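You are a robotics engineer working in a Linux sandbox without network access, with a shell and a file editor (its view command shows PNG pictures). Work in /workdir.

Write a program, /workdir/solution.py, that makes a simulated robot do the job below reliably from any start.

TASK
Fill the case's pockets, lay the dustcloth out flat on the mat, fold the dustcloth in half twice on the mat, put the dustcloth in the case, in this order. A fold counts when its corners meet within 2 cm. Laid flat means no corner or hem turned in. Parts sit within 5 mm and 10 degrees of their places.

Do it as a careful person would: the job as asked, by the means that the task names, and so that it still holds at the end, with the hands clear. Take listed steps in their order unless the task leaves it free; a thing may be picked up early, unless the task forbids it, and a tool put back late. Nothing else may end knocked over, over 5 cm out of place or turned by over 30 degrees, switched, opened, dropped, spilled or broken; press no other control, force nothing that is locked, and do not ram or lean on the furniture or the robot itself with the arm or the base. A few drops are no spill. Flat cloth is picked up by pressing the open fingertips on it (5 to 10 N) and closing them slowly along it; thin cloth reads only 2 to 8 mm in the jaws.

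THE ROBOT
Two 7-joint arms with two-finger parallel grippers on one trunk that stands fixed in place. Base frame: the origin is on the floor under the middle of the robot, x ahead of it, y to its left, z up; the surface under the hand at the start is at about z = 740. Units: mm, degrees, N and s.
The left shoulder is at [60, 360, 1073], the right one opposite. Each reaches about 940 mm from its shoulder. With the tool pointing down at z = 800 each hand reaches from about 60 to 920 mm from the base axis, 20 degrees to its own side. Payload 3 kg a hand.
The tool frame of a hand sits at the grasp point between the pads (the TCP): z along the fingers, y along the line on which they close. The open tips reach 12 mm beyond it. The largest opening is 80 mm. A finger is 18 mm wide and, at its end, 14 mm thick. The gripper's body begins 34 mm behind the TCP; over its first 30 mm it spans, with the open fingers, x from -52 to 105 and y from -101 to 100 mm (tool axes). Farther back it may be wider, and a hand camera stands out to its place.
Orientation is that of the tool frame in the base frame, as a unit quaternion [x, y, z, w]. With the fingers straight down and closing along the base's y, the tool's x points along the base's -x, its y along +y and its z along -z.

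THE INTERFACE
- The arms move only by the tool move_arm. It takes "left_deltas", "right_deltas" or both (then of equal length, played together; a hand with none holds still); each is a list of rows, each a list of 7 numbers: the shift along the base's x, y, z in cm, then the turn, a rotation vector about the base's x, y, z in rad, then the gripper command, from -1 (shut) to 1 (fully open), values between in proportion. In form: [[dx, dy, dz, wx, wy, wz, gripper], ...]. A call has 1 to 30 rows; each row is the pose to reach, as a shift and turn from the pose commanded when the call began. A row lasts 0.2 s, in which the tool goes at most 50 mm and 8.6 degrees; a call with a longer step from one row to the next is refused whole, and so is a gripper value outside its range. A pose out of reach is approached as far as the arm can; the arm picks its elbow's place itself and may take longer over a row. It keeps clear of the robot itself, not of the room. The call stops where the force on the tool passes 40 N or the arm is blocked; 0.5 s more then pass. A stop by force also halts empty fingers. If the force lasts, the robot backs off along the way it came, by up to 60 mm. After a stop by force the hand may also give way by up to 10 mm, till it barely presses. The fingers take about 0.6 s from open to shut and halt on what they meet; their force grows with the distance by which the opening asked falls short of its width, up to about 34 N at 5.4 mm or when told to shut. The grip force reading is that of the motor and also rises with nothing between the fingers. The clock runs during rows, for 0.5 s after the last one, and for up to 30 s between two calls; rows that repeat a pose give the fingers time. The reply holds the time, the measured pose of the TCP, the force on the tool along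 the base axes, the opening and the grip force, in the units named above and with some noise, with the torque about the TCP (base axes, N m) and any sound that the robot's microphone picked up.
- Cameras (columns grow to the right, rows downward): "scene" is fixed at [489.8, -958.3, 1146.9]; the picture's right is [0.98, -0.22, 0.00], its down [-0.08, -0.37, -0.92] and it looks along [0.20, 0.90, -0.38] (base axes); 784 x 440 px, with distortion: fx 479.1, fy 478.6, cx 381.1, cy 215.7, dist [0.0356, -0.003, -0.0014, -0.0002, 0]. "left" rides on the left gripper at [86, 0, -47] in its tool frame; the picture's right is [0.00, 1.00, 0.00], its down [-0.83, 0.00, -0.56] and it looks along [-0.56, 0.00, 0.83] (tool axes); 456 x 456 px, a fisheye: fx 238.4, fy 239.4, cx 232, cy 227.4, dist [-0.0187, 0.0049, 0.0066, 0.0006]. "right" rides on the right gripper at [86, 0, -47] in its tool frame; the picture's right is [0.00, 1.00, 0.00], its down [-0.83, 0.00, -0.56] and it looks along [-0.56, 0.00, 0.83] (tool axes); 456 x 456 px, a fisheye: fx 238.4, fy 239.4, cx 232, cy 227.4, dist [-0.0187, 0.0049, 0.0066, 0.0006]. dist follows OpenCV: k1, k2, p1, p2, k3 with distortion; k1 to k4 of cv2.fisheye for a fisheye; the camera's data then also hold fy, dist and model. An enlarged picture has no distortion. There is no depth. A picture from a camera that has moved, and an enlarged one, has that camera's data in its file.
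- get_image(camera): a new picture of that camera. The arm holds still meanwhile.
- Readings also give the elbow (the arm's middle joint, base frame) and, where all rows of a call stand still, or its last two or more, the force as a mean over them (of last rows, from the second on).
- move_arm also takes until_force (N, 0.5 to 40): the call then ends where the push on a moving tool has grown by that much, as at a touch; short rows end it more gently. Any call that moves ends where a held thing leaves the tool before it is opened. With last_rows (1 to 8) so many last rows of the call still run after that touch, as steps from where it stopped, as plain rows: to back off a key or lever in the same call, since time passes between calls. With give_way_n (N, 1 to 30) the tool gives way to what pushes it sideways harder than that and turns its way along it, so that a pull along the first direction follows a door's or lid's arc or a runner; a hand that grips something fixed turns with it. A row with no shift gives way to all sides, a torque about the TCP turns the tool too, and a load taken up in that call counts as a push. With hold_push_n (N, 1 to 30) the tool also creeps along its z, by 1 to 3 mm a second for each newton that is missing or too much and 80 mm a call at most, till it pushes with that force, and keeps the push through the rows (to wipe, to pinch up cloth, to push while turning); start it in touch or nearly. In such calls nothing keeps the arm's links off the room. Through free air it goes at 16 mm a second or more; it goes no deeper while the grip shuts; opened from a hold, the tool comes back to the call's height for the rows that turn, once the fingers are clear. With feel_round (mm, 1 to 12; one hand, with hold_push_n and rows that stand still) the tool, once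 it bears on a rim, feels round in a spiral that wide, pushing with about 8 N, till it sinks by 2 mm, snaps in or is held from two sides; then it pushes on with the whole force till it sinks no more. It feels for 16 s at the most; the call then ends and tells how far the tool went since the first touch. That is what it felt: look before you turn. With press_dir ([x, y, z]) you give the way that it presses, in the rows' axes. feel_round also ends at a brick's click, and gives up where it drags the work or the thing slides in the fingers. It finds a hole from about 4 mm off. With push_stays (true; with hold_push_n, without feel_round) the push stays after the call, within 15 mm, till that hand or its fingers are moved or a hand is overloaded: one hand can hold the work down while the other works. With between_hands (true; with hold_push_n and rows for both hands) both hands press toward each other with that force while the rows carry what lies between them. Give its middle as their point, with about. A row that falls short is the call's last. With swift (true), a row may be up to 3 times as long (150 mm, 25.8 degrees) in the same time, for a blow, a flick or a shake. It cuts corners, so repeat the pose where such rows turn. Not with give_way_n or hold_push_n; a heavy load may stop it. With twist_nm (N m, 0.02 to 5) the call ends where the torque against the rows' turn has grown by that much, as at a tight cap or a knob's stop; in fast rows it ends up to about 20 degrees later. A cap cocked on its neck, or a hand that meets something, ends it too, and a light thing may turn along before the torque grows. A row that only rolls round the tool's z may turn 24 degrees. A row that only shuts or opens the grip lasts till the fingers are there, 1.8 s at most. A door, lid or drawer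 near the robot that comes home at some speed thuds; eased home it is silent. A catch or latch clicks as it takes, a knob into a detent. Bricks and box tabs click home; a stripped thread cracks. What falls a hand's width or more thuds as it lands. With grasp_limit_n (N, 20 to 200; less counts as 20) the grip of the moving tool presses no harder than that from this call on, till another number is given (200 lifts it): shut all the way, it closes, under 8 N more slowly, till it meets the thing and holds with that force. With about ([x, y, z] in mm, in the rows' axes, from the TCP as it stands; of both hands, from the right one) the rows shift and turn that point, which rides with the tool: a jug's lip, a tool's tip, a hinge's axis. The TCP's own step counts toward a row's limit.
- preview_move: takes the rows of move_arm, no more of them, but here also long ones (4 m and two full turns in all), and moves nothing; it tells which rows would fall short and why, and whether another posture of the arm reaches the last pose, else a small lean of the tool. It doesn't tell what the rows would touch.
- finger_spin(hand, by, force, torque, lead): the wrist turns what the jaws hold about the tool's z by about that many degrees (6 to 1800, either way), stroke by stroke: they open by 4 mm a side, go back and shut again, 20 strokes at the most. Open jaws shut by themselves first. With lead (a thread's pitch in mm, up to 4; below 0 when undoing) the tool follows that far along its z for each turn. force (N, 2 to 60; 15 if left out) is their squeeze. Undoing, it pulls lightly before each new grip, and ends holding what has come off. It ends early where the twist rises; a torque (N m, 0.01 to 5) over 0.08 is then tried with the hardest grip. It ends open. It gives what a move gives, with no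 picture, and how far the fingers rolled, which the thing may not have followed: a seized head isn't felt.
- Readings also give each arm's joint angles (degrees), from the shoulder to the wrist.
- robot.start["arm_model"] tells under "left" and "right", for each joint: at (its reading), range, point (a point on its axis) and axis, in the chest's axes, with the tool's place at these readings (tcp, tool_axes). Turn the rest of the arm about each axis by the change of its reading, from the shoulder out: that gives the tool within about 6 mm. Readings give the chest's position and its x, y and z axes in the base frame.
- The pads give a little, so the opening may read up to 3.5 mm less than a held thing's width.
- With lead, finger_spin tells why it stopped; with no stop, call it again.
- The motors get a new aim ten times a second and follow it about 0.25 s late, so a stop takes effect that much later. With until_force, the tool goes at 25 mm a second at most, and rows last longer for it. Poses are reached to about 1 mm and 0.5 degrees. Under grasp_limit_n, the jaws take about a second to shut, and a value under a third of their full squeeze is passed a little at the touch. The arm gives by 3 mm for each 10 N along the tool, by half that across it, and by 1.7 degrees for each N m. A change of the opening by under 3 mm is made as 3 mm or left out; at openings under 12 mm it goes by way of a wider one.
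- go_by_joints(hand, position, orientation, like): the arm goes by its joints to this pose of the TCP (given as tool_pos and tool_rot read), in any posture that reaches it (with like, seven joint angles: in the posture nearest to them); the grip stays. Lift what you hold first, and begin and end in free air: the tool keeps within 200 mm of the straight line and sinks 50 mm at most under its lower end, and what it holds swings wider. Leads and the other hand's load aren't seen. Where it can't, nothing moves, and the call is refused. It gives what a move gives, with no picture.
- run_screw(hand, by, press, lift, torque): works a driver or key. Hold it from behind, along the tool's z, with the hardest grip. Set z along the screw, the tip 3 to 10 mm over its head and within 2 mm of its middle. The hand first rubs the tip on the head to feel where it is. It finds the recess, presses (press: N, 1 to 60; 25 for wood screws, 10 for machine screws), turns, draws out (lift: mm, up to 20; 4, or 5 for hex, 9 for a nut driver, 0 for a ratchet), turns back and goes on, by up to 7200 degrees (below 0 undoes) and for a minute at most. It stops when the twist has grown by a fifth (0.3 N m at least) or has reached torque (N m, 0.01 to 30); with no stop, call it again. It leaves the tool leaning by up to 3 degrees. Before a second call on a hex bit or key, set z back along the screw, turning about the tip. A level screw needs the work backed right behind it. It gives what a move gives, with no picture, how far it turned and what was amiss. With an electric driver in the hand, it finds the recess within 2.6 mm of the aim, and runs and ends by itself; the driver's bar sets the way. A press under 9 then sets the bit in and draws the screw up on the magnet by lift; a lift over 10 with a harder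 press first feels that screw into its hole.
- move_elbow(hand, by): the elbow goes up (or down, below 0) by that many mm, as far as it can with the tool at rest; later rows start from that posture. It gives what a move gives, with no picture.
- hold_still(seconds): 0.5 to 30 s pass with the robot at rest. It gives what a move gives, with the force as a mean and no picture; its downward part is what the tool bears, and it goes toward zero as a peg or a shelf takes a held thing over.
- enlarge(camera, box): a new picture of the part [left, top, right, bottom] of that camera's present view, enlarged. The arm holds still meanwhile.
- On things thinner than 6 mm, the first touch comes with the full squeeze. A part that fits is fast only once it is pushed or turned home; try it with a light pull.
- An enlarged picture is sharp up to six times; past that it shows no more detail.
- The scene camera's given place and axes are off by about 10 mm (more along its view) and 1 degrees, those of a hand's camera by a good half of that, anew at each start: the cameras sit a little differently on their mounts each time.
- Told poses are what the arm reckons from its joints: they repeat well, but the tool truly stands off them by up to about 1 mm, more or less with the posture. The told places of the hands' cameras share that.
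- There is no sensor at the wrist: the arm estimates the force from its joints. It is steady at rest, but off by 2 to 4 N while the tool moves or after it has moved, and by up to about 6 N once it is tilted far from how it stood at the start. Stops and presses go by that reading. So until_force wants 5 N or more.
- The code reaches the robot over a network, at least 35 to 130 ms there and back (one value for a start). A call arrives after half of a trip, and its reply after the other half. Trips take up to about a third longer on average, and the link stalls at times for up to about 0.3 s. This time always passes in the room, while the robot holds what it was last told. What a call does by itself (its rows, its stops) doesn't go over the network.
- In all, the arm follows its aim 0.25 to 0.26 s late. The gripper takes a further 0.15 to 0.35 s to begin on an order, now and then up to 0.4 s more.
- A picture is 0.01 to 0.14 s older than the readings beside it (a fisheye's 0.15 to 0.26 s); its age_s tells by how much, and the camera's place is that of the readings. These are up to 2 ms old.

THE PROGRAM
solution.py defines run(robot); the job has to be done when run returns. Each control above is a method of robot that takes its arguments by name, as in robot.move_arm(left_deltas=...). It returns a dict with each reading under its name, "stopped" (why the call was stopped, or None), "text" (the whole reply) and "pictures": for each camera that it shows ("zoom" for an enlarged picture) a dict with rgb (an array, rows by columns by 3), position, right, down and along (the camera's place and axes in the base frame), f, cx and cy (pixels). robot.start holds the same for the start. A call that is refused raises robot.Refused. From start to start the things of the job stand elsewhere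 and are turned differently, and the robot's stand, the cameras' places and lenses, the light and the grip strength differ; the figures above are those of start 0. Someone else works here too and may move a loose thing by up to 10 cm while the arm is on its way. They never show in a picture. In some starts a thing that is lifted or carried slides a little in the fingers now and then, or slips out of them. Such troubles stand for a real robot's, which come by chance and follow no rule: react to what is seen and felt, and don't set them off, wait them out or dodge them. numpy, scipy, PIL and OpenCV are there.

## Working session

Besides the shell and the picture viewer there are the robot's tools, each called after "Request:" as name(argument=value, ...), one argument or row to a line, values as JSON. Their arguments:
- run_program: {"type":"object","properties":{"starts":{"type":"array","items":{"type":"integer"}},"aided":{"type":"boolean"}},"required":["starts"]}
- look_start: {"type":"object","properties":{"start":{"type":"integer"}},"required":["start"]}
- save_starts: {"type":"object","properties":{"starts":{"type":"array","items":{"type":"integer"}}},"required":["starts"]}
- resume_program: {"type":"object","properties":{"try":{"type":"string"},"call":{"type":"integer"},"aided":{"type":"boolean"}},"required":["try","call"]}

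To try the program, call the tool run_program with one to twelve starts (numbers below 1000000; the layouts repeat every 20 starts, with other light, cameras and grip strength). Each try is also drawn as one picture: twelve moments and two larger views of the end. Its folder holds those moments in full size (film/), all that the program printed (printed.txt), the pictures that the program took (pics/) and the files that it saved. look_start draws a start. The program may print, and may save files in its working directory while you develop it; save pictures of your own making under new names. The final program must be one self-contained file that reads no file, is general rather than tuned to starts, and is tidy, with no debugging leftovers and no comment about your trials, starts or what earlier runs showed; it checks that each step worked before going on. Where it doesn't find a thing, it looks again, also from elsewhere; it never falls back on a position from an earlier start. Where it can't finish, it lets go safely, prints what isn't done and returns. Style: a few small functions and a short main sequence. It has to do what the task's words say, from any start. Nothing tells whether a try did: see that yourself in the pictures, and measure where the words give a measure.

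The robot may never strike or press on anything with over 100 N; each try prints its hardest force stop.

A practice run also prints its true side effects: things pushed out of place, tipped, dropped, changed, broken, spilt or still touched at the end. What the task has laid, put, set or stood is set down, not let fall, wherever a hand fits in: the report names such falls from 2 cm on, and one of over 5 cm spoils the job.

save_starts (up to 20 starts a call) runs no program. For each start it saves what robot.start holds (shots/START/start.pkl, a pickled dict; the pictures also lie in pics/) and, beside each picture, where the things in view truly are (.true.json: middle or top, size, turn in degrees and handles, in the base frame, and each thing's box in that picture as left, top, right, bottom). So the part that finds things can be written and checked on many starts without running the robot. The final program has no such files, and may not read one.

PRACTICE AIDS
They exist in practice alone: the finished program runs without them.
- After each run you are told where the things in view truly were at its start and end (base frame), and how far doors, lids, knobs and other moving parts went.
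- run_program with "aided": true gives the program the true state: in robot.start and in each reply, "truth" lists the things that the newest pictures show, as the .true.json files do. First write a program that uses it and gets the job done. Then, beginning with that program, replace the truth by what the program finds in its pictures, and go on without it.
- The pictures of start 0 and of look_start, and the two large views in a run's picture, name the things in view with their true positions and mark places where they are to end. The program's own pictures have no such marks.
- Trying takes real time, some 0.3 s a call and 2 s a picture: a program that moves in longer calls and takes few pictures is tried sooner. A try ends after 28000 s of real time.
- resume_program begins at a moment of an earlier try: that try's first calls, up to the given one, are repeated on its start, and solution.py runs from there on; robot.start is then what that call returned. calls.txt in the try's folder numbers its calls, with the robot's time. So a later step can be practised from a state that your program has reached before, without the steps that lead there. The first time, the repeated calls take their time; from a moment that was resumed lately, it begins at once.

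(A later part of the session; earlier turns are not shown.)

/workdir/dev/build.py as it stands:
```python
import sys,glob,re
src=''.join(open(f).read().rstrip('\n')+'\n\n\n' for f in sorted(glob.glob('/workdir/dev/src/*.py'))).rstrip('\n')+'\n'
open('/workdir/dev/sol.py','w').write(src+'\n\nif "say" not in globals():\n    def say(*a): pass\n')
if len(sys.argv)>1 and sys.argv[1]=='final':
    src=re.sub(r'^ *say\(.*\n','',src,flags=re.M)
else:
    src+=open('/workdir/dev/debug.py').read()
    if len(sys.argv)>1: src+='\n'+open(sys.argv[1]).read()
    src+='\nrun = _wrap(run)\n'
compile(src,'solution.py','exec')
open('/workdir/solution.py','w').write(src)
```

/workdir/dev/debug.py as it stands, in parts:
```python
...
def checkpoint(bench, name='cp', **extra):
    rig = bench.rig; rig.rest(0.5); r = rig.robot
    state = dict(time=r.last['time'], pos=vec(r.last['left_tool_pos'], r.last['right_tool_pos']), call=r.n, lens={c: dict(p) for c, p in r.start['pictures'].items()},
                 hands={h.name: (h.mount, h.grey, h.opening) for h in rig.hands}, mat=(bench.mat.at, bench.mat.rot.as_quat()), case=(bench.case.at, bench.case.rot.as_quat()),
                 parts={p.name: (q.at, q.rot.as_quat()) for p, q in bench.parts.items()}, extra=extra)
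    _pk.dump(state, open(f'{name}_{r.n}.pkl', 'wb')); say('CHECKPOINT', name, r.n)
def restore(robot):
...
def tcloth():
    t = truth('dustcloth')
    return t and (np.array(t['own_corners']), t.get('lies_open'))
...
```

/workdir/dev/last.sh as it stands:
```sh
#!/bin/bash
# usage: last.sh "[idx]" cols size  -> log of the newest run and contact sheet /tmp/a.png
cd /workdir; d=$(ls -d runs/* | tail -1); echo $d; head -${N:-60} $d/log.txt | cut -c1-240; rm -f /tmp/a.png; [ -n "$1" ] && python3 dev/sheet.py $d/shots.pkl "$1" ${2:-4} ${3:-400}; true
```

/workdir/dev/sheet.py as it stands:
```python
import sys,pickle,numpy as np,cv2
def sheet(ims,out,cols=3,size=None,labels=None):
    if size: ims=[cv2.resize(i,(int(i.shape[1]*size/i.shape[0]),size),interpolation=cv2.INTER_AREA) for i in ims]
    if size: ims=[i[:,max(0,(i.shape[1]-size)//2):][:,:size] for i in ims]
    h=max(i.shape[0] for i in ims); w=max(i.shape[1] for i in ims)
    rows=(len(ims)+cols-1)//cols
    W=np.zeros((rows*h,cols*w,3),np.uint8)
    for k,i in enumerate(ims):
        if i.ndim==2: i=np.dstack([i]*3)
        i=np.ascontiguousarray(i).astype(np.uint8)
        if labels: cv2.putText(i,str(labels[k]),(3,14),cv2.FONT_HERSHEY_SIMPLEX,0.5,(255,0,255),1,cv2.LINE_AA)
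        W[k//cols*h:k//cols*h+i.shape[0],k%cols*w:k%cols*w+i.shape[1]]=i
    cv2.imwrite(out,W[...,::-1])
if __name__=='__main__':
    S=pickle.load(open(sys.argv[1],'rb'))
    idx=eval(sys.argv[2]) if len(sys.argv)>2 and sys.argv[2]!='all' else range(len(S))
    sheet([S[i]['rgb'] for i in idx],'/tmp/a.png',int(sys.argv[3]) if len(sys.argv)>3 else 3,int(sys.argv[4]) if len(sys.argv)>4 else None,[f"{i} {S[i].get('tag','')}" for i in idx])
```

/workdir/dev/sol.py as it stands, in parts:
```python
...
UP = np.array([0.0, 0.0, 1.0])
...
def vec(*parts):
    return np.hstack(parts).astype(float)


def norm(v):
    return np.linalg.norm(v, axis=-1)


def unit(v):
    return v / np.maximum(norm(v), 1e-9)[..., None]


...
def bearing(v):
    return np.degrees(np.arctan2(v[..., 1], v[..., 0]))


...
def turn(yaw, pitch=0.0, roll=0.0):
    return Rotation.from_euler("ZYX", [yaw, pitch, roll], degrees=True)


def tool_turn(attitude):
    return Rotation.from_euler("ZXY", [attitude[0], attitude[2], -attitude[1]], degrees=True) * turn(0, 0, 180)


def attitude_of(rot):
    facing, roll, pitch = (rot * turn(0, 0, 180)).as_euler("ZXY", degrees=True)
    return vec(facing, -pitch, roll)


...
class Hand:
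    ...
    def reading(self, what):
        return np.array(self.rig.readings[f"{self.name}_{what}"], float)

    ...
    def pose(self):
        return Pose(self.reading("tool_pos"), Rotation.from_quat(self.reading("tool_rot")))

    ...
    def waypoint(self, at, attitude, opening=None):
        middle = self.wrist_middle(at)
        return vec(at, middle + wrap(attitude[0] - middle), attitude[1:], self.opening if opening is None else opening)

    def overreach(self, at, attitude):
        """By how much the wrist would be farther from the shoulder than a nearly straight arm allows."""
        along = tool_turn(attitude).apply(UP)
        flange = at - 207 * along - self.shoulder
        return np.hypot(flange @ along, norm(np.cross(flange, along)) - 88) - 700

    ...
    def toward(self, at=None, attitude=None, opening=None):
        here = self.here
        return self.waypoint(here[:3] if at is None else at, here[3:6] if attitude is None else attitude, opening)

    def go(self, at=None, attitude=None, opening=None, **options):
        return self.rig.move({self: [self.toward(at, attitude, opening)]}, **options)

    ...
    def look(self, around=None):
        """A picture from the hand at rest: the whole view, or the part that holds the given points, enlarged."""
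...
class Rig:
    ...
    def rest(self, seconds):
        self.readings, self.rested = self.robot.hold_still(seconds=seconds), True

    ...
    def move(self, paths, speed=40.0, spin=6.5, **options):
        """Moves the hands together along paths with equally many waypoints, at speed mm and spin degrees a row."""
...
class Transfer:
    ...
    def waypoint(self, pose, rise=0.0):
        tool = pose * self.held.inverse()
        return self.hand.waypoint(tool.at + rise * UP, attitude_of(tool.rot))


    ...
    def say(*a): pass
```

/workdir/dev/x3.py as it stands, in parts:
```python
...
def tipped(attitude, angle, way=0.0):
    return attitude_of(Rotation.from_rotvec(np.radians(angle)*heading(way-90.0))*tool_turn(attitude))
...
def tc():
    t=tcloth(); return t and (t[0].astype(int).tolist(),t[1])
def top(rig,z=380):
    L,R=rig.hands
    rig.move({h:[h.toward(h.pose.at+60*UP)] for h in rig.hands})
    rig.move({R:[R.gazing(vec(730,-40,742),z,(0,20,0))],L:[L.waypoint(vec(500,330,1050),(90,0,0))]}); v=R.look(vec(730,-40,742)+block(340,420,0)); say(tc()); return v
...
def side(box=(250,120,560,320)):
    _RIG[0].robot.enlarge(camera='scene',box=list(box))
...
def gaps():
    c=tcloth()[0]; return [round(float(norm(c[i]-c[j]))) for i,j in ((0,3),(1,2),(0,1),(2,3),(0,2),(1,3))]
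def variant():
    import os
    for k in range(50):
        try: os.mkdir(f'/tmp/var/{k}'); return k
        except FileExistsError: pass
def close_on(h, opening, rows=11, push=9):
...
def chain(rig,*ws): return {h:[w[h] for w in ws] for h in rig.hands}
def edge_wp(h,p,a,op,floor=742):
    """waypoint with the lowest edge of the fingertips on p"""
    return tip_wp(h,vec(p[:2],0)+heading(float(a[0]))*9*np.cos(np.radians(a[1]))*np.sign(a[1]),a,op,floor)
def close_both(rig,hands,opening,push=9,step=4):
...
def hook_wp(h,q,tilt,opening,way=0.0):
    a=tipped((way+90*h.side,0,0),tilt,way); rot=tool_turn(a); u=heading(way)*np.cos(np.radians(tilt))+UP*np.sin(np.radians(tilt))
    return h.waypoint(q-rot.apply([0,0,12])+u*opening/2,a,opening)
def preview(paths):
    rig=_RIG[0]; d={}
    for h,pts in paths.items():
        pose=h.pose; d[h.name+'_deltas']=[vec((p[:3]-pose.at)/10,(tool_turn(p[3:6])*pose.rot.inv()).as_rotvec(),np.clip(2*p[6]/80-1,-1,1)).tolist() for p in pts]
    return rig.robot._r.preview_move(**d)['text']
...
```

Request:
resume_program(
  try="077_start4",
  call=506,
  aided=true,
)

```text
start 4: the program crashed; ended at 933 s after 17 calls; force stops 0; side effects: dust cloth is still touched; picture: runs/082_start4/film.png
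truly, at the start (base frame, mm): grease pot middle [625.0, 47.0, 763.0], turned 94.0 degrees; thread lock bottle middle [718.0, 119.0, 782.0], turned 86.0 degrees; tape roll middle [808.0, -160.0, 754.0], turned -58.0 degrees; wax stick middle [802.0, 55.0, 773.0], turned -166.0 degrees; bit box middle [664.0, -173.0, 756.0], turned 96.0 degrees; short screwdriver middle [761.0, -34.0, 756.0], turned -142.0 degrees; dustcloth middle [804.0, 258.0, 764.0], its own corners [[733.0, 298.0, 741.0], [778.0, 188.0, 740.0], [819.0, 167.0, 741.0], [877.0, 369.0, 743.0]], 24% lying open; mat top [745.0, -50.0, 742.0], turned -90.0 degrees; case top [676.0, -410.0, 744.0], turned -90.0 degrees
truly, at the end (base frame, mm): grease pot middle [888.0, -325.0, 793.0], turned 45.0 degrees; thread lock bottle middle [894.0, -399.0, 812.0], turned 52.0 degrees; tape roll middle [814.0, -332.0, 784.0], turned -87.0 degrees; wax stick middle [814.0, -404.0, 803.0], turned 169.0 degrees; bit box middle [812.0, -482.0, 786.0], turned 90.0 degrees; short screwdriver middle [891.0, -480.0, 794.0], turned 135.0 degrees; dustcloth middle [665.0, 34.0, 756.0], its own corners [[575.0, 102.0, 756.0], [595.0, 74.0, 742.0], [587.0, 91.0, 743.0], [586.0, 103.0, 747.0]], 24% lying open; mat top [745.0, -50.0, 742.0], turned -90.0 degrees; case top [676.0, -410.0, 744.0], turned -90.0 degrees; leaflet middle [1067.0, -87.0, 873.0], turned -91.0 degrees; blue kit case middle [750.0, -410.0, 763.0], turned -90.0 degrees
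Traceback (most recent call last):
  File "solution.py", line 925, in run
    try: fn(rec)
         ~~^^^^^
  File "solution.py", line 1156, in run
    rig.move(chain(rig,P(625,155,905,40,15,20,10),P(625,0,790,38,12,tl,60),P(625,-45,772,36,8,tl,70)),speed=10,spin=3); say(tc(),gaps(),R.reading('joint angles'),R.reading('elbow')); side((200,100,450,350))
    ~~~~~~~~^^^^^^^^^^^^^^^^^^^^^^^^^^^^^^^^^^^^^^^^^^^^^^^^^^^^^^^^^^^^^^^^^^^^^^^^^^^^^^^^^^^^^^^^^^^^^^^^^^^^^^^^^^
  File "solution.py", line 347, in move
    raise Mishap("a pose was out of reach")
<run_path>.Mishap: a pose was out of reach
```

```bash
cd /workdir; cut -c1-260 runs/082_*/log.txt | head -40; dev/last.sh all 3 500
```

```text
restored /workdir/runs/077_start4/cpx_506.pkl 0.31622776601677505
[506 t883.9] variant 0
[509 t895.0] edge [529.9 -43.  726. ] ([[514, 129, 740], [509, -220, 729], [514, -220, 722], [521, 126, 726]], 0.47)
[511 t899.1] width 2.3 ([[514, 128, 740], [507, -219, 731], [512, -220, 724], [518, 125, 727]], 0.49) [14, 9, 347, 345, 348, 344] [  38.1   36.2    3.9  128.  -129.2   48.4   73.8] [ 256. -200. 1279.]
[517 t913.0] closed left z 756.3 dt 5.9 WIDTH 1.7 1.7
[517 t913.0] ([[525, 122, 743], [521, -214, 743], [518, -219, 735], [520, 124, 733]], 0.46) [11, 10, 336, 343, 341, 338]
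[517 t913.0] [526.1 -43.2 744.4] [626.7 -46.2 753.4] 100.7
[519 t919.2] ([[546, -33, 808], [550, -68, 810], [541, -60, 806], [545, -41, 802]], 0.1) [10, 13, 35, 20, 28, 29]
[521 t924.5] ([[583, 181, 804], [594, 148, 794], [581, 153, 794], [587, 165, 796]], 0.1) [18, 14, 36, 14, 30, 18]
   [text] 523 ['left hand can: row 13 (row 13: the arm is stretched; short by 6.0 mm and 0.0 degrees)']
real 76 cpu 1
runs/082_start4
restored /workdir/runs/077_start4/cpx_506.pkl 0.31622776601677505
[506 t883.9] variant 0
[509 t895.0] edge [529.9 -43.  726. ] ([[514, 129, 740], [509, -220, 729], [514, -220, 722], [521, 126, 726]], 0.47)
[511 t899.1] width 2.3 ([[514, 128, 740], [507, -219, 731], [512, -220, 724], [518, 125, 727]], 0.49) [14, 9, 347, 345, 348, 344] [  38.1   36.2    3.9  128.  -129.2   48.4   73.8] [ 256. -200. 1279.]
[517 t913.0] closed left z 756.3 dt 5.9 WIDTH 1.7 1.7
[517 t913.0] ([[525, 122, 743], [521, -214, 743], [518, -219, 735], [520, 124, 733]], 0.46) [11, 10, 336, 343, 341, 338]
[517 t913.0] [526.1 -43.2 744.4] [626.7 -46.2 753.4] 100.7
[519 t919.2] ([[546, -33, 808], [550, -68, 810], [541, -60, 806], [545, -41, 802]], 0.1) [10, 13, 35, 20, 28, 29]
[521 t924.5] ([[583, 181, 804], [594, 148, 794], [581, 153, 794], [587, 165, 796]], 0.1) [18, 14, 36, 14, 30, 18]
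   [text] 523 ['left hand can: row 13 (row 13: the arm is stretched; short by 6.0 mm and 0.0 degrees)']
real 76 cpu 1
```

View /workdir/runs/082_start4/film.png

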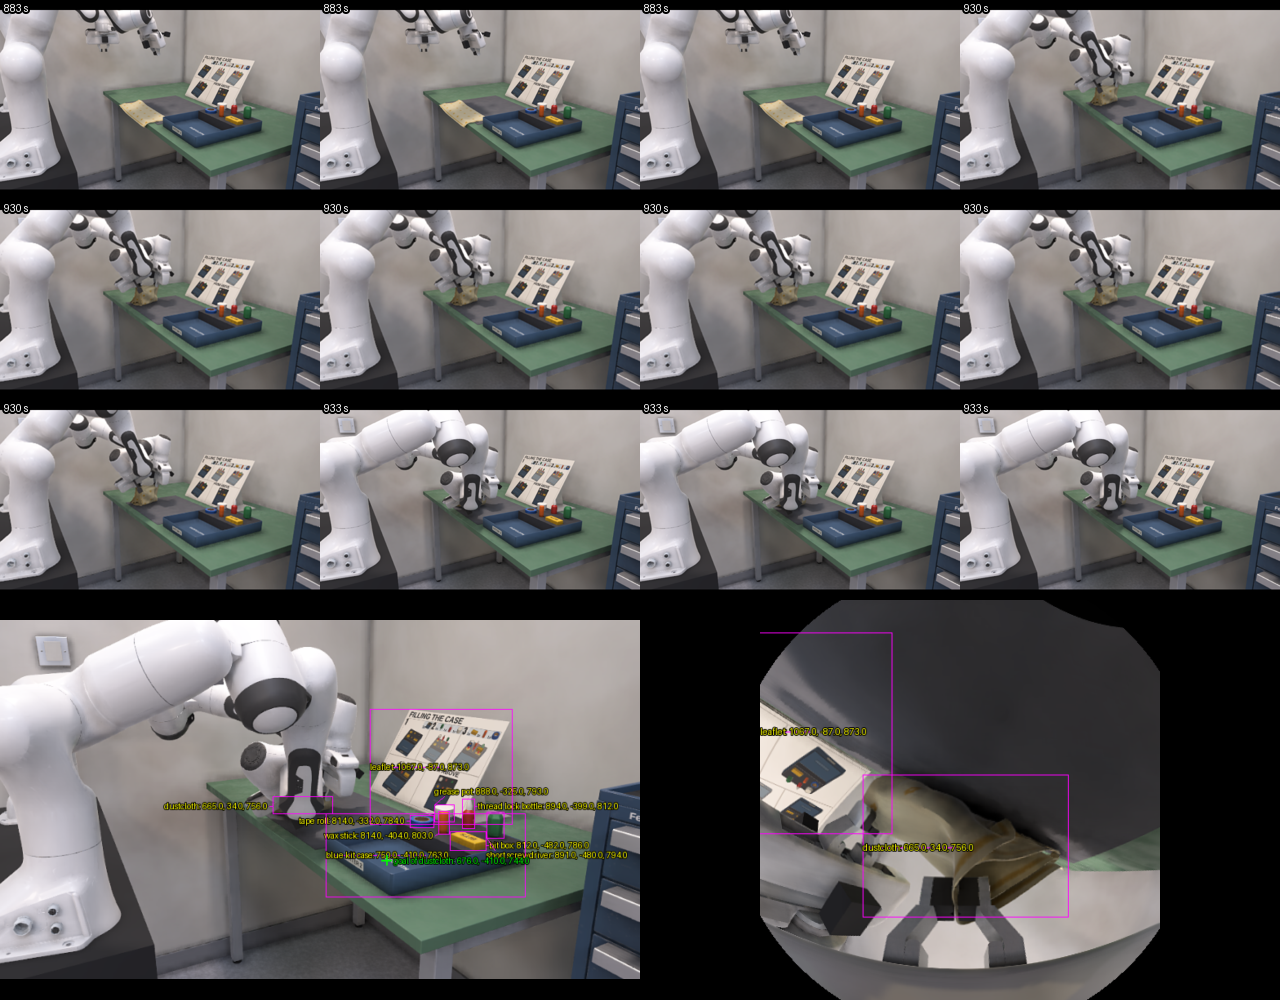

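```bash
cd /workdir
cat dev/xp.py > dev/x3.py; cat >> dev/x3.py <<'EOF'
def run(robot):
    bench=restore(robot); rig=bench.rig; L,R=rig.hands; v=variant(); say('variant',v)
    c=tcloth()[0]; y=c[:,1].mean(); T=85; YAW=15
    H=lambda x,z,op=60,t=T: hook_wp(R,vec(x,y,z),t,op,float(YAW))
    say(preview({R:[H(470,900,60,40),H(480,800,60,70),H(485,708),H(521,708)]})[:400])
    rig.move({R:[H(470,900,60,40),H(480,800,60,70),H(485,712)]},speed=30); say(R.reading('joint angles'),R.reading('elbow'))
    rig.move({R:[H(521,712),H(521,730)]},speed=10); R.look()
    rig.move({R:[H(540,730)]},speed=1.5,until_force=6); q=R.pose([0,0,12]); say('edge',q,tc())
    x=q[0]-4
    rig.move({R:[H(x,730),H(x,742)]},speed=5)
    rig.move({R:[H(x,742,o) for o in (50,40,30,20,10,0,0,0)]}); say('width',R.reading('width'),tc(),gaps(),R.reading('joint angles'),R.reading('elbow')); R.look()
    r0=R.pose.rot; lean=0
    w=edge_wp(L,vec(636,y,0),(0,lean,0),44)
    rig.move({L:[w+vec(20,0,120,0,0,0,0),w+vec(0,0,7,0,0,0,0)]}); L.go(w[:3]-0.5*UP,speed=1.5)
    close_on(L,44); say(tc(),gaps())
    q=R.pose([0,0,12]); r=L.pose([0,0,12]); span=r[0]-q[0]; say(q,r,span)
    def at(h,p,a): return h.waypoint(p-tool_turn(a).apply([0,0,12]),a,0)
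    def P(x,y,z,tip,roll,more=2,up=13):
        d=vec(0,np.sin(np.radians(roll)),np.cos(np.radians(roll)))
        return {R:at(R,vec(x,y,z)+up*d,attitude_of(turn(0,0,-roll)*r0)),L:at(L,vec(x+span+more,y,z),tipped((0,lean,0),tip,-90))}
    rig.move(chain(rig,P(q[0],y,800,0,0),P(q[0]+50,y,940,0,0)),speed=12); rig.rest(0.5); say(tc(),gaps()); side((200,100,450,350))
    checkpoint(bench,'cpx',span=span,r0=r0.as_quat())
    rig.move(chain(rig,P(610,-130,930,15,0)),speed=14,spin=3); rig.rest(1); say(tc(),gaps())
    ws=[P(610,-110,905,20,15)]+[P(610,-110+150*k,905-100*k,20,15+60*k) for k in (.25,.5,.75,1)]+[P(610,95,797,20,75)]
    say(*[w[R] for w in ws]); say(preview(chain(rig,*ws))[:400])
    rig.move(chain(rig,*ws),speed=10,spin=4); say(tc(),gaps(),R.reading('joint angles'),R.reading('elbow')); side((200,100,450,350))
    back=-R.pose.rot.apply(UP)
    rig.move({h:[h.toward(opening=20)]*2+[h.toward(h.pose.at+d,opening=20) for d in ds] for h,ds in ((R,(35*back,70*back+60*UP)),(L,([0,25,15],[0,25,80])))},speed=10)
    say(tc(),gaps())
    rig.move({L:[L.waypoint(vec(600,250,950),(90,0,0))],R:[R.waypoint(vec(520,-100,950),(0,20,0))]}); say(R.reading('joint angles'),R.reading('elbow'))
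    top(rig); say('FOLD2',gaps()); checkpoint(bench,'cpx')
EOF
rm -rf /tmp/var; mkdir /tmp/var; python3 dev/build.py dev/x3.py
```

```text
(no output)
```

Request:
resume_program(
  try="077_start4",
  call=506,
  aided=true,
)

```text
start 4: the program ran to its end; ended at 952 s after 31 calls; force stops 0; side effects: dust cloth on the floor; picture: runs/083_start4/film.png
truly, at the start (base frame, mm): grease pot middle [625.0, 47.0, 763.0], turned 94.0 degrees; thread lock bottle middle [718.0, 119.0, 782.0], turned 86.0 degrees; tape roll middle [808.0, -160.0, 754.0], turned -58.0 degrees; wax stick middle [802.0, 55.0, 773.0], turned -166.0 degrees; bit box middle [664.0, -173.0, 756.0], turned 96.0 degrees; short screwdriver middle [761.0, -34.0, 756.0], turned -142.0 degrees; dustcloth middle [804.0, 258.0, 764.0], its own corners [[733.0, 298.0, 741.0], [778.0, 188.0, 740.0], [819.0, 167.0, 741.0], [877.0, 369.0, 743.0]], 24% lying open; mat top [745.0, -50.0, 742.0], turned -90.0 degrees; case top [676.0, -410.0, 744.0], turned -90.0 degrees
truly, at the end (base frame, mm): grease pot middle [888.0, -325.0, 793.0], turned 45.0 degrees; thread lock bottle middle [894.0, -399.0, 812.0], turned 52.0 degrees; tape roll middle [814.0, -332.0, 784.0], turned -87.0 degrees; wax stick middle [814.0, -404.0, 803.0], turned 169.0 degrees; bit box middle [812.0, -482.0, 786.0], turned 90.0 degrees; short screwdriver middle [891.0, -480.0, 794.0], turned 135.0 degrees; dustcloth middle [503.0, -212.0, 8.0], its own corners [[595.0, -119.0, 1.0], [474.0, -351.0, 8.0], [591.0, -145.0, 1.0], [576.0, -98.0, 6.0]], 30% lying open; mat top [745.0, -50.0, 742.0], turned -90.0 degrees; case top [676.0, -410.0, 744.0], turned -90.0 degrees; leaflet middle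 [1067.0, -87.0, 873.0], turned -91.0 degrees
```

```bash
cd /workdir; dev/last.sh all 3 500 | cut -c1-420 | head -40
```

```text
runs/083_start4
restored /workdir/runs/077_start4/cpx_506.pkl 0.31622776601677505
[506 t883.9] variant 0
[506 t883.9] every row is in reach
[507 t889.9] [  35.5   46.1   10.7  138.6 -151.8   92.4   85.2] [ 281.8 -182.7 1233.9]
[511 t894.5] edge [530.  -45.2 759.2] ([[515, 131, 741], [509, -221, 730], [515, -221, 722], [522, 127, 726]], 0.49)
[513 t898.1] width 2.3 ([[514, 130, 741], [507, -219, 730], [513, -220, 723], [520, 126, 727]], 0.49) [16, 9, 349, 346, 350, 345] [  33.9   46.4    8.4  134.3 -155.    87.8   85.1] [ 290.  -191.1 1231.9]
[519 t915.8] closed left z 755.7 dt 10.1 WIDTH 2.0 2.0
[519 t915.8] ([[524, 124, 741], [520, -213, 742], [519, -217, 735], [521, 126, 729]], 0.47) [13, 8, 337, 343, 341, 339]
[519 t915.8] [526.6 -46.4 742.4] [635.7 -45.8 752.6] 109.1
[521 t921.3] ([[555, -25, 791], [547, -68, 812], [556, -60, 794], [548, -35, 793]], 0.1) [12, 22, 49, 26, 35, 38]
[523 t922.4] CHECKPOINT cpx 523
[525 t926.4] ([[586, -110, 781], [580, -152, 802], [589, -144, 784], [580, -121, 783]], 0.1) [13, 22, 47, 25, 34, 36]
[525 t926.4] [ 598.5 -109.4  919.4  -17.7   57.9   73.3    0. ] [598.5 -68.2 893.7  -9.7  66.6  58.7   0. ] [598.5 -27.2 867.1  -7.   70.1  43.8   0. ] [598.5  13.1 839.7  -5.7  72.2  28.9   0. ] [598.5  52.8 811.6  -5.2  73.7  14.    0. ] 
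[525 t926.4] every row is in reach
[527 t938.2] ([[592, -25, 743], [561, 1, 749], [576, -24, 743], [589, -40, 743]], 0.23) [15, 30, 41, 21, 16, 50] [ 93.1  68.4 -54.2  98.5 -85.3  22.2  -6.5] [ 110.   -45.2 1144.9]
[529 t942.1] ([[553, -12, 741], [484, 17, 795], [491, 18, 768], [521, -5, 746]], 0.18) [33, 28, 92, 44, 74, 65]
[530 t946.2] [  66.4    2.4  -37.   141.8  -24.    20.2 -129.1] [ 137.  -307.1 1386. ]
[534 t950.5] ([[595, -119, 1], [474, -351, 8], [591, -145, 1], [576, -98, 6]], 0.3)
[534 t950.5] FOLD2 [29, 237, 262, 50, 26, 273]
[535 t951.6] CHECKPOINT cpx 535
real 137 cpu 2
```

View /tmp/a.png

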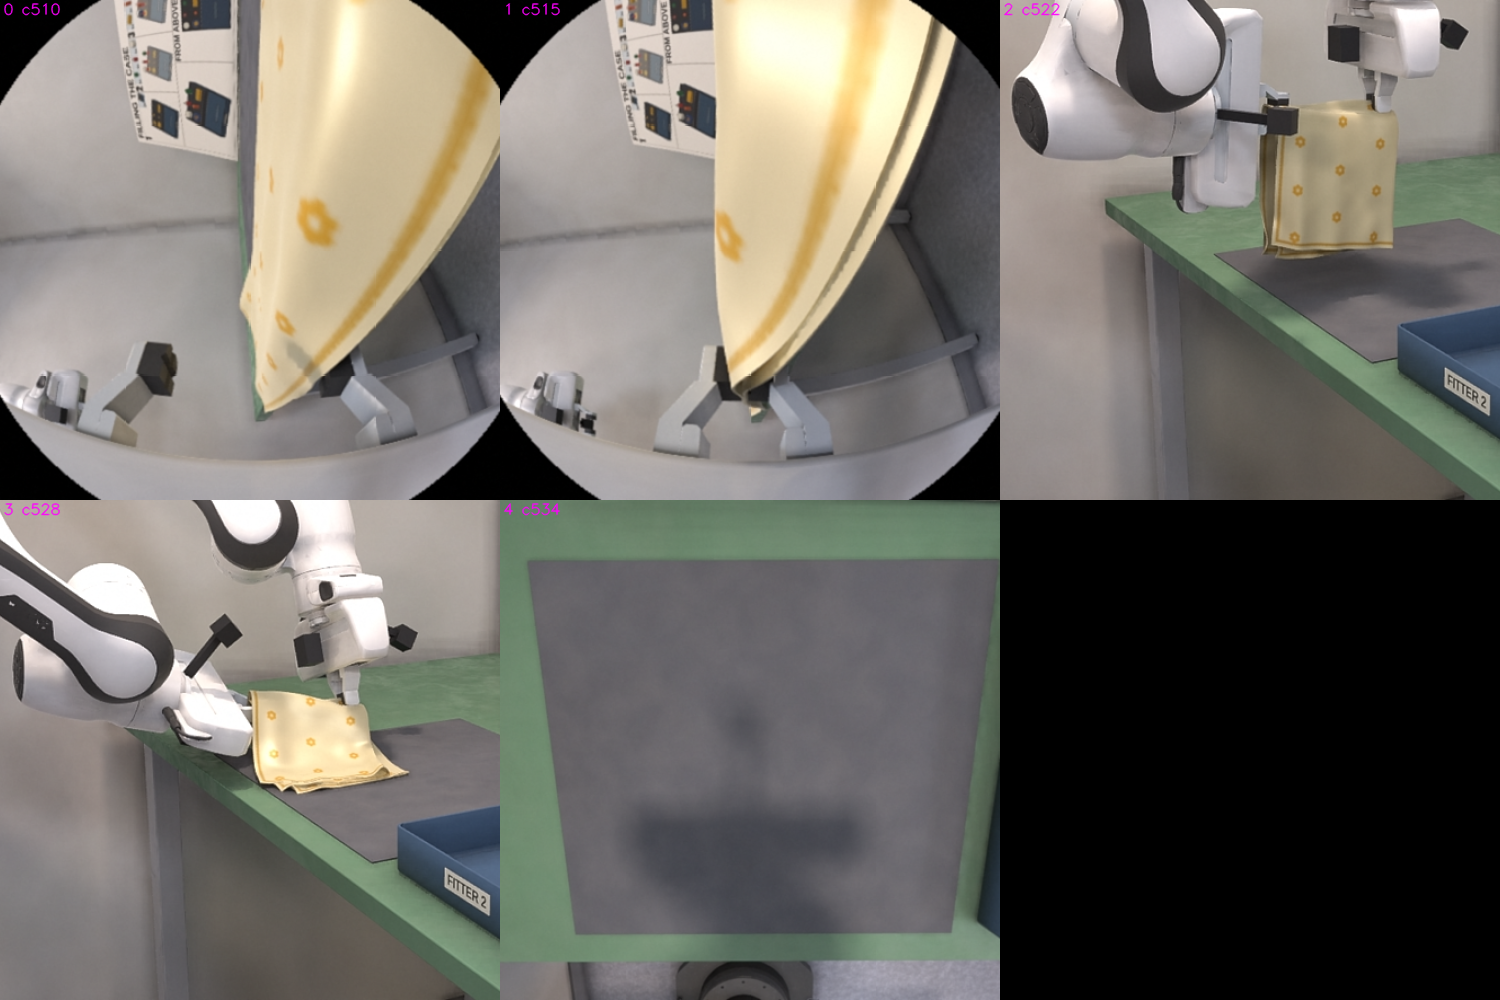

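```bash
cd /workdir
cat runs/036_start4/log.txt | cut -c1-250 | tail -8
cat >> dev/xp.py <<'EOF'
def at_tip(h,p,a,op=0): return h.waypoint(p-tool_turn(a).apply([0,0,12]),a,op)
def tips(h): return h.pose([0,0,12])
EOF
cat dev/xp.py > dev/x3.py; cat >> dev/x3.py <<'EOF'
def run(robot):
    bench=restore(robot); rig=bench.rig; L,R=rig.hands; v=variant(); say('variant',v,tc(),L.here,R.here)
    c=tcloth()[0]; o=np.argsort(c[:,0]); near=c[o[:2]].mean(0); far=c[o[2:]].mean(0); u=unit(vec((far-near)[:2],0)); f=bearing(u)
    off=vec(0,-2,0)
    wl=edge_wp(L,near+10*u+off,(f,22,0),44); wr=edge_wp(R,far-8*u+off,(f,18,0),44); up=lambda w,z: w+vec(0,0,z,0,0,0,0)
    say(wl,wr,R.overreach(wr[:3],wr[3:6]))
    rig.move({R:[up(wr,120)],L:[up(wl,120)+vec(-40,200,0,0,0,0,0)]})
    say(preview({L:[up(wl,120),up(wl,7)],R:[up(wr,120),up(wr,7)]})[:500])
    rig.move({L:[up(wl,120),up(wl,7)],R:[up(wr,120),up(wr,7)]})
    rig.move({L:[up(wl,-.5)],R:[up(wr,-.5)]},speed=1.5)
    close_both(rig,[L,R],44)
    rig.move({h:[h.toward(h.pose.at+(935-h.pose.at[2])*UP+[-60,0,0])] for h in rig.hands},speed=14)
    d=unit(R.pose.at-L.pose.at); rig.move({h:[h.toward(h.pose.at-h.side*d*25)] for h in rig.hands},speed=2,until_force=5); rig.rest(0.5)
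    span=norm(tips(R)-tips(L)); say('span',span,tc(),gaps()); side((200,100,500,350)); checkpoint(bench,'cpx',span=span)
    def P(y,z,tip,way,ll=22,lr=22,x=522): return {L:at_tip(L,vec(x,y,z),tipped((0,ll,0),tip,way)),R:at_tip(R,vec(x+span,y,z),tipped((0,lr,0),tip,way))}
    say('plus',preview(chain(rig,P(-180,925,15,-90),P(-160,895,22,-90),P(-10,775,20,-90),P(50,755,20,-90,lr=26)))[:500])
    say('minus',preview(chain(rig,P(120,925,15,90),P(100,895,22,90),P(-50,775,20,90),P(-110,755,20,90)))[:500])
EOF
rm -rf /tmp/var; mkdir /tmp/var; python3 dev/build.py dev/x3.py
```

```text
[453 t768.6] ([[479, 145, 728], [481, -210, 727], [736, -210, 748], [735, 141, 749]], 0.89)
[454 t769.7] CHECKPOINT cpx 454
[460 t778.2] ([[520, 142, 655], [524, -204, 653], [733, -211, 748], [735, 141, 749]], 0.75)
[463 t788.2] 0.7
[465 t794.6] 0.9
[470 t805.7] ([[568, 128, 745], [585, -222, 746], [877, -210, 748], [861, 140, 749]], 1.0)
[471 t806.9] CHECKPOINT cpx 471
real 132 cpu 2
```

Request:
resume_program(
  try="036_start4",
  call=471,
  aided=true,
)

```text
start 4: the program crashed; ended at 813 s after 3 calls; force stops 3, the hardest at 40 N; side effects: none; picture: runs/084_start4/film.png
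truly, at the start (base frame, mm): grease pot middle [625.0, 47.0, 763.0], turned 94.0 degrees; thread lock bottle middle [718.0, 119.0, 782.0], turned 86.0 degrees; tape roll middle [808.0, -160.0, 754.0], turned -58.0 degrees; wax stick middle [802.0, 55.0, 773.0], turned -166.0 degrees; bit box middle [664.0, -173.0, 756.0], turned 96.0 degrees; short screwdriver middle [761.0, -34.0, 756.0], turned -142.0 degrees; dustcloth middle [804.0, 258.0, 764.0], its own corners [[733.0, 298.0, 741.0], [778.0, 188.0, 740.0], [819.0, 167.0, 741.0], [877.0, 369.0, 743.0]], 24% lying open; mat top [745.0, -50.0, 742.0], turned -90.0 degrees; case top [676.0, -410.0, 744.0], turned -90.0 degrees
truly, at the end (base frame, mm): grease pot middle [888.0, -325.0, 793.0], turned 45.0 degrees; thread lock bottle middle [894.0, -399.0, 812.0], turned 52.0 degrees; tape roll middle [814.0, -332.0, 784.0], turned -87.0 degrees; wax stick middle [814.0, -404.0, 803.0], turned 169.0 degrees; bit box middle [812.0, -482.0, 786.0], turned 90.0 degrees; short screwdriver middle [891.0, -480.0, 794.0], turned 135.0 degrees; dustcloth middle [724.0, -43.0, 743.0], its own corners [[568.0, 128.0, 745.0], [585.0, -222.0, 746.0], [877.0, -210.0, 748.0], [861.0, 140.0, 749.0]], 100% lying open; mat top [745.0, -50.0, 742.0], turned -90.0 degrees; case top [676.0, -410.0, 744.0], turned -90.0 degrees; leaflet middle [1067.0, -87.0, 873.0], turned -91.0 degrees; blue kit case middle [750.0, -410.0, 763.0], turned -90.0 degrees
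truly, parts that move: bottom left fixings cabinet drawer slides from 0 (shut) to 125 (open) mm: 0 at the start, 0 to 0 on the way, 0 at the end
Traceback (most recent call last):
  File "solution.py", line 925, in run
    try: fn(rec)
         ~~^^^^^
  File "solution.py", line 1144, in run
    rig.move({L:[up(wl,120),up(wl,7)],R:[up(wr,120),up(wr,7)]})
    ~~~~~~~~^^^^^^^^^^^^^^^^^^^^^^^^^^^^^^^^^^^^^^^^^^^^^^^^^^^
  File "solution.py", line 347, in move
    raise Mishap("a pose was out of reach")
<run_path>.Mishap: a pose was out of reach
```

```bash
cd /workdir; dev/last.sh all 3 500 | cut -c1-620 | head -40
```

```text
runs/084_start4
restored /workdir/runs/036_start4/cpx_471.pkl 0.4358898943540915
[471 t806.9] variant 0 ([[568, 128, 745], [585, -222, 746], [877, -210, 748], [861, 140, 749]], 1.0) [ 501.1  329.5 1049.8   90.    -0.1   -0.2    0. ] [ 677.8  -40.6 1048.5   -0.2   20.1    0.     0. ]
[471 t806.9] [590.3 -48.4 757.1   2.3  22.    0.   44. ] [865.9 -37.1 756.8   2.3  18.    0.   44. ] 38.0
   [text] 472 ['right handcan: row 14 (row 14: the arm is stretched; short by 6.0 mm and 0.0 degrees)']
[472 t811.2] left hand would fall short: row 1, 2 (row 1: the arm would meet the other arm; short by 38.0 mm and 0.0 degrees; another posture of the arm reaches the last pose)
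right hand would fall short: row 1, 2 (row 1: the arm is stretched; short by 6.0 mm and 0.0 degrees; no clear posture reaches the last pose from here)
   [text] 473 ['right handm can: row 4 (row 4: the arm is stretched; short by 3.0 mm and 0.0 degrees)']
real 4 cpu 2Traceback (most recent call last):
  File "/workdir/dev/sheet.py", line 17, in <module>
    sheet([S[i]['rgb'] for i in idx],'/tmp/a.png',int(sys.argv[3]) if len(sys.argv)>3 else 3,int(sys.argv[4]) if len(sys.argv)>4 else None,[f"{i} {S[i].get('tag','')}" for i in idx])
    ~~~~~^^^^^^^^^^^^^^^^^^^^^^^^^^^^^^^^^^^^^^^^^^^^^^^^^^^^^^^^^^^^^^^^^^^^^^^^^^^^^^^^^^^^^^^^^^^^^^^^^^^^^^^^^^^^^^^^^^^^^^^^^^^^^^^^^^^^^^^^^^^^^^^^^^^^^^^^^^^^^^^^^^^^^^^^^^^^^
  File "/workdir/dev/sheet.py", line 5, in sheet
    h=max(i.shape[0] for i in ims); w=max(i.shape[1] for i in ims)
ValueError: max() iterable argument is empty
```

```bash
cd /workdir && cat dev/xp.py > dev/x3.py; cat >> dev/x3.py <<'EOF'
import re
def pv(paths):
    t=preview(paths); return ' | '.join(l[:5]+' '+(re.search(r'\((row.*?mm)',l).group(1) if '(row' in l else l[:40]) for l in t.split('\n'))
def run(robot):
    bench=restore(robot); rig=bench.rig; L,R=rig.hands
    up=lambda w,z: w+vec(0,0,z,0,0,0,0)
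    rig.move({R:[R.waypoint(vec(700,-200,950),(0,10,0))],L:[L.waypoint(vec(550,200,950),(0,20,0))]})
    for N,F in ((L,R),(R,L)):
      for x0,y in ((575,-45),(575,0),(575,-75),(522,-45),(522,0),(522,30)):
        if N is R and y<0: continue
        for ln in (15,24):
            for lf in range(0,40,2):
                wf=edge_wp(F,vec(x0+285,y,0),(0,lf,0),44)
                if F.overreach(wf[:3],wf[3:6])<16: break
            wn=edge_wp(N,vec(x0+10,y,0),(0,ln,0),44)
            say(N.name,x0,y,ln,lf,pv({N:[wn+vec(0,100*N.side,20,0,0,0,0),wn],F:[up(wf,20),wf]}))
EOF
rm -rf /tmp/var; mkdir /tmp/var; python3 dev/build.py dev/x3.py
```

```text
(no output)
```

Request:
resume_program(
  try="036_start4",
  call=471,
  aided=true,
)

```text
start 4: the program ran to its end; ended at 813 s after 19 calls; force stops 0; side effects: none; picture: runs/085_start4/film.png
truly, at the start (base frame, mm): grease pot middle [625.0, 47.0, 763.0], turned 94.0 degrees; thread lock bottle middle [718.0, 119.0, 782.0], turned 86.0 degrees; tape roll middle [808.0, -160.0, 754.0], turned -58.0 degrees; wax stick middle [802.0, 55.0, 773.0], turned -166.0 degrees; bit box middle [664.0, -173.0, 756.0], turned 96.0 degrees; short screwdriver middle [761.0, -34.0, 756.0], turned -142.0 degrees; dustcloth middle [804.0, 258.0, 764.0], its own corners [[733.0, 298.0, 741.0], [778.0, 188.0, 740.0], [819.0, 167.0, 741.0], [877.0, 369.0, 743.0]], 24% lying open; mat top [745.0, -50.0, 742.0], turned -90.0 degrees; case top [676.0, -410.0, 744.0], turned -90.0 degrees
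truly, at the end (base frame, mm): grease pot middle [888.0, -325.0, 793.0], turned 45.0 degrees; thread lock bottle middle [894.0, -399.0, 812.0], turned 52.0 degrees; tape roll middle [814.0, -332.0, 784.0], turned -87.0 degrees; wax stick middle [814.0, -404.0, 803.0], turned 169.0 degrees; bit box middle [812.0, -482.0, 786.0], turned 90.0 degrees; short screwdriver middle [891.0, -480.0, 794.0], turned 135.0 degrees; dustcloth middle [724.0, -43.0, 743.0], its own corners [[568.0, 128.0, 745.0], [585.0, -222.0, 746.0], [877.0, -210.0, 748.0], [861.0, 140.0, 749.0]], 100% lying open; mat top [745.0, -50.0, 742.0], turned -90.0 degrees; case top [676.0, -410.0, 744.0], turned -90.0 degrees; blue kit case middle [750.0, -410.0, 763.0], turned -90.0 degrees; leaflet middle [1067.0, -87.0, 873.0], turned -91.0 degrees
```

```bash
cd /workdir; grep -v '\[text\]' runs/085*/log.txt | cut -c1-220 | head -40
```

```text
restored /workdir/runs/036_start4/cpx_471.pkl 0.4358898943540915
[472 t811.3] left 575 -45 15 28 left  row 2: the arm would meet the other arm; short by 85.0 mm | right row 2: the arm would meet the other arm; short by 13.0 mm
[472 t811.3] left 575 -45 24 28 left  row 2: the arm would meet the other arm; short by 68.0 mm
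[472 t811.3] left 575 0 15 38 left  row 2: the arm would meet the other arm; short by 96.0 mm
[472 t811.3] left 575 0 24 38 left  row 2: the arm would meet the other arm; short by 72.0 mm | right row 2: the arm would meet the other arm; short by 13.0 mm
[472 t811.3] left 575 -75 15 22 left  row 2: the arm would meet the other arm; short by 45.0 mm | right row 2: the arm would meet the other arm; short by 12.0 mm
[472 t811.3] left 575 -75 24 22 left  row 2: the arm would meet the other arm; short by 58.0 mm | right row 2: the arm would meet the other arm; short by 13.0 mm
[472 t811.3] left 522 -45 15 8 every every row is in reach
[472 t811.3] left 522 -45 24 8 every every row is in reach
[472 t811.3] left 522 0 15 16 every every row is in reach
[472 t811.3] left 522 0 24 16 every every row is in reach
[472 t811.3] left 522 30 15 20 left  row 2: the arm would meet the other arm; short by 13.0 mm
[472 t811.3] left 522 30 24 20 left  row 2: the arm would meet the other arm; short by 30.0 mm | right row 2: the arm would meet the other arm; short by 7.0 mm
[472 t811.3] right 575 0 15 38 right row 2: the arm would meet the other arm; short by 102.0 mm
[472 t811.3] right 575 0 24 38 right row 2: the arm would meet the other arm; short by 82.0 mm
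[472 t811.3] right 522 0 15 16 every every row is in reach
[472 t811.3] right 522 0 24 16 every every row is in reach
[472 t811.3] right 522 30 15 10 every every row is in reach
[472 t811.3] right 522 30 24 10 every every row is in reach
real 10 cpu 1
```

```bash
cd /workdir; cat >> dev/xp.py <<'EOF'
import re
def pv(paths):
    t=preview(paths); return ' | '.join(l[:5]+' '+(re.search(r'\((row.*?mm)',l).group(1) if '(row' in l else l[:40]) for l in t.split('\n'))
def up(w,z): return w+vec(0,0,z,0,0,0,0)
EOF
cat dev/xp.py > dev/x3.py; cat >> dev/x3.py <<'EOF'
def run(robot):
    bench=restore(robot); rig=bench.rig; L,R=rig.hands; v=variant(); say('variant',v,tc())
    c=tcloth()[0]; o=np.argsort(c[:,0]); near=c[o[:2]].mean(0); far=c[o[2:]].mean(0); u=unit(vec((far-near)[:2],0)); f=bearing(u)
    off=vec(0,-2,0)
    wl=edge_wp(L,near+10*u+off,(f,15,0),44)
    rig.move({R:[R.waypoint(vec(750,-300,950),(0,10,0))],L:[up(wl,120)+vec(0,200,0,0,0,0,0)]})
    rig.move({L:[up(wl,60),up(wl,7)]}); rig.move({L:[up(wl,-.5)]},speed=1.5)
    close_both(rig,[L],44); say(tc())
    L.go(L.pose.at-u*56-6*UP,speed=8); rig.rest(0.5); say(tc())
    c=tcloth()[0]; far2=c[o[2:]].mean(0); say('far moved',far2-far)
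    wr=edge_wp(R,far2-9*u+off,(f,10,0),44); say(R.overreach(wr[:3],wr[3:6]))
    rig.move({R:[up(wr,60)+vec(0,-80,0,0,0,0,0),up(wr,30),up(wr,7)]}); rig.move({R:[up(wr,-.5)]},speed=1.5); R.look()
    close_both(rig,[R],44); say(tc())
    span=norm(tips(R)-tips(L)); say(tips(L),tips(R))
    def P(y,z,tip,ll=15,lr=10,x=522): return {L:at_tip(L,vec(x,y,z),tipped((0,ll,0),tip,-90)),R:at_tip(R,vec(x+span,y,z),tipped((0,lr,0),tip,-90))}
    rig.move(chain(rig,P(-60,935,0)),speed=14)
    rig.move({R:[R.toward(R.pose.at+[25,0,0])]},speed=2,until_force=5); rig.rest(0.5)
    span=norm(tips(R)-tips(L))-2; say('span',span,tc(),gaps()); side((200,100,500,350)); checkpoint(bench,'cpx',span=span)
    ws=P(-215,930,10),P(-200,905,18),P(-50,775,16),P(10,752,12,lr=14)
    say(pv(chain(rig,*ws)))
    rig.move(chain(rig,ws[0]),speed=14,spin=3); rig.rest(1); say(tc(),gaps())
    rig.move(chain(rig,*ws[1:]),speed=10,spin=3); say(tc(),gaps()); side((200,100,500,350))
    rig.move({h:[h.toward(opening=20)]*2+[h.toward(h.pose.at+[0,22,15],opening=20),h.toward(h.pose.at+[0,25,80],opening=20)] for h in rig.hands},speed=10)
    rig.move({L:[L.waypoint(vec(500,300,950),(0,15,0))]})
    top(rig); say('FOLD1',gaps()); checkpoint(bench,'cpx')
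EOF
rm -rf /tmp/var; mkdir /tmp/var; python3 dev/build.py dev/x3.py
```

```text
(no output)
```

Request:
resume_program(
  try="036_start4",
  call=471,
  aided=true,
)

```text
start 4: the program crashed; ended at 857 s after 24 calls; force stops 0; side effects: dust cloth is still touched; picture: runs/086_start4/film.png
truly, at the start (base frame, mm): grease pot middle [625.0, 47.0, 763.0], turned 94.0 degrees; thread lock bottle middle [718.0, 119.0, 782.0], turned 86.0 degrees; tape roll middle [808.0, -160.0, 754.0], turned -58.0 degrees; wax stick middle [802.0, 55.0, 773.0], turned -166.0 degrees; bit box middle [664.0, -173.0, 756.0], turned 96.0 degrees; short screwdriver middle [761.0, -34.0, 756.0], turned -142.0 degrees; dustcloth middle [804.0, 258.0, 764.0], its own corners [[733.0, 298.0, 741.0], [778.0, 188.0, 740.0], [819.0, 167.0, 741.0], [877.0, 369.0, 743.0]], 24% lying open; mat top [745.0, -50.0, 742.0], turned -90.0 degrees; case top [676.0, -410.0, 744.0], turned -90.0 degrees
truly, at the end (base frame, mm): grease pot middle [888.0, -325.0, 793.0], turned 45.0 degrees; thread lock bottle middle [894.0, -399.0, 812.0], turned 52.0 degrees; tape roll middle [814.0, -332.0, 784.0], turned -87.0 degrees; wax stick middle [814.0, -404.0, 803.0], turned 169.0 degrees; bit box middle [812.0, -482.0, 786.0], turned 90.0 degrees; short screwdriver middle [891.0, -480.0, 794.0], turned 135.0 degrees; dustcloth middle [658.0, -107.0, 751.0], its own corners [[517.0, -197.0, 730.0], [524.0, -195.0, 743.0], [812.0, -171.0, 750.0], [800.0, -181.0, 749.0]], 46% lying open; mat top [745.0, -50.0, 742.0], turned -90.0 degrees; case top [676.0, -410.0, 744.0], turned -90.0 degrees; leaflet middle [1067.0, -87.0, 873.0], turned -91.0 degrees; blue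 kit case middle [750.0, -410.0, 763.0], turned -90.0 degrees
Traceback (most recent call last):
  File "solution.py", line 925, in run
    try: fn(rec)
         ~~^^^^^
  File "solution.py", line 1161, in run
    rig.move(chain(rig,*ws[1:]),speed=10,spin=3); say(tc(),gaps()); side((200,100,500,350))
    ~~~~~~~~^^^^^^^^^^^^^^^^^^^^^^^^^^^^^^^^^^^^
  File "solution.py", line 347, in move
    raise Mishap("a pose was out of reach")
<run_path>.Mishap: a pose was out of reach
```

```bash
cd /workdir; dev/last.sh all 3 500 | cut -c1-320 | head -40
```

```text
runs/086_start4
restored /workdir/runs/036_start4/cpx_471.pkl 0.4358898943540915
[471 t806.9] variant 0 ([[568, 128, 745], [585, -222, 746], [877, -210, 748], [861, 140, 749]], 1.0)
   [stop] 475 stopped in row 13 (left hand): the held thing left the tool; the comma [0.1, -0.4, 1.4] [1.7, -0.6, 0.7]
[477 t823.0] closed dt 8.1 WIDTH [1.7] [1.7]
[477 t823.0] ([[563, 111, 743], [580, -210, 745], [871, -210, 748], [853, 140, 750]], 0.96)
[479 t826.3] ([[524, 111, 741], [552, -211, 745], [828, -188, 748], [815, 112, 750]], 0.87)
[479 t826.3] far moved [-47.5  -3.    0.5]
[479 t826.3] 14.8
[485 t838.0] closed dt 5.5 WIDTH [2.] [2.]
[485 t838.0] ([[524, 111, 741], [551, -210, 745], [835, -168, 748], [817, 105, 749]], 0.86)
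[485 t838.0] [539.8 -50.9 749.5] [821.5 -40.1 753.3]
[488 t845.3] span 287.9 ([[520, -58, 772], [532, -65, 775], [815, -61, 803], [805, -50, 786]], 0.06) [285, 284, 14, 23, 297, 274]
[490 t846.5] CHECKPOINT cpx 490
[490 t846.5] right row 4: the arm is stretched; short by 54.0 mm
[492 t851.0] ([[517, -215, 766], [529, -222, 771], [815, -229, 800], [803, -209, 781]], 0.06) [286, 288, 15, 30, 300, 274]
   [text] 494 ['right handm can: row 9 (row 9: the arm is stretched; short by 7.0 mm and 1.0 degrees)']
real 79 cpu 2
```

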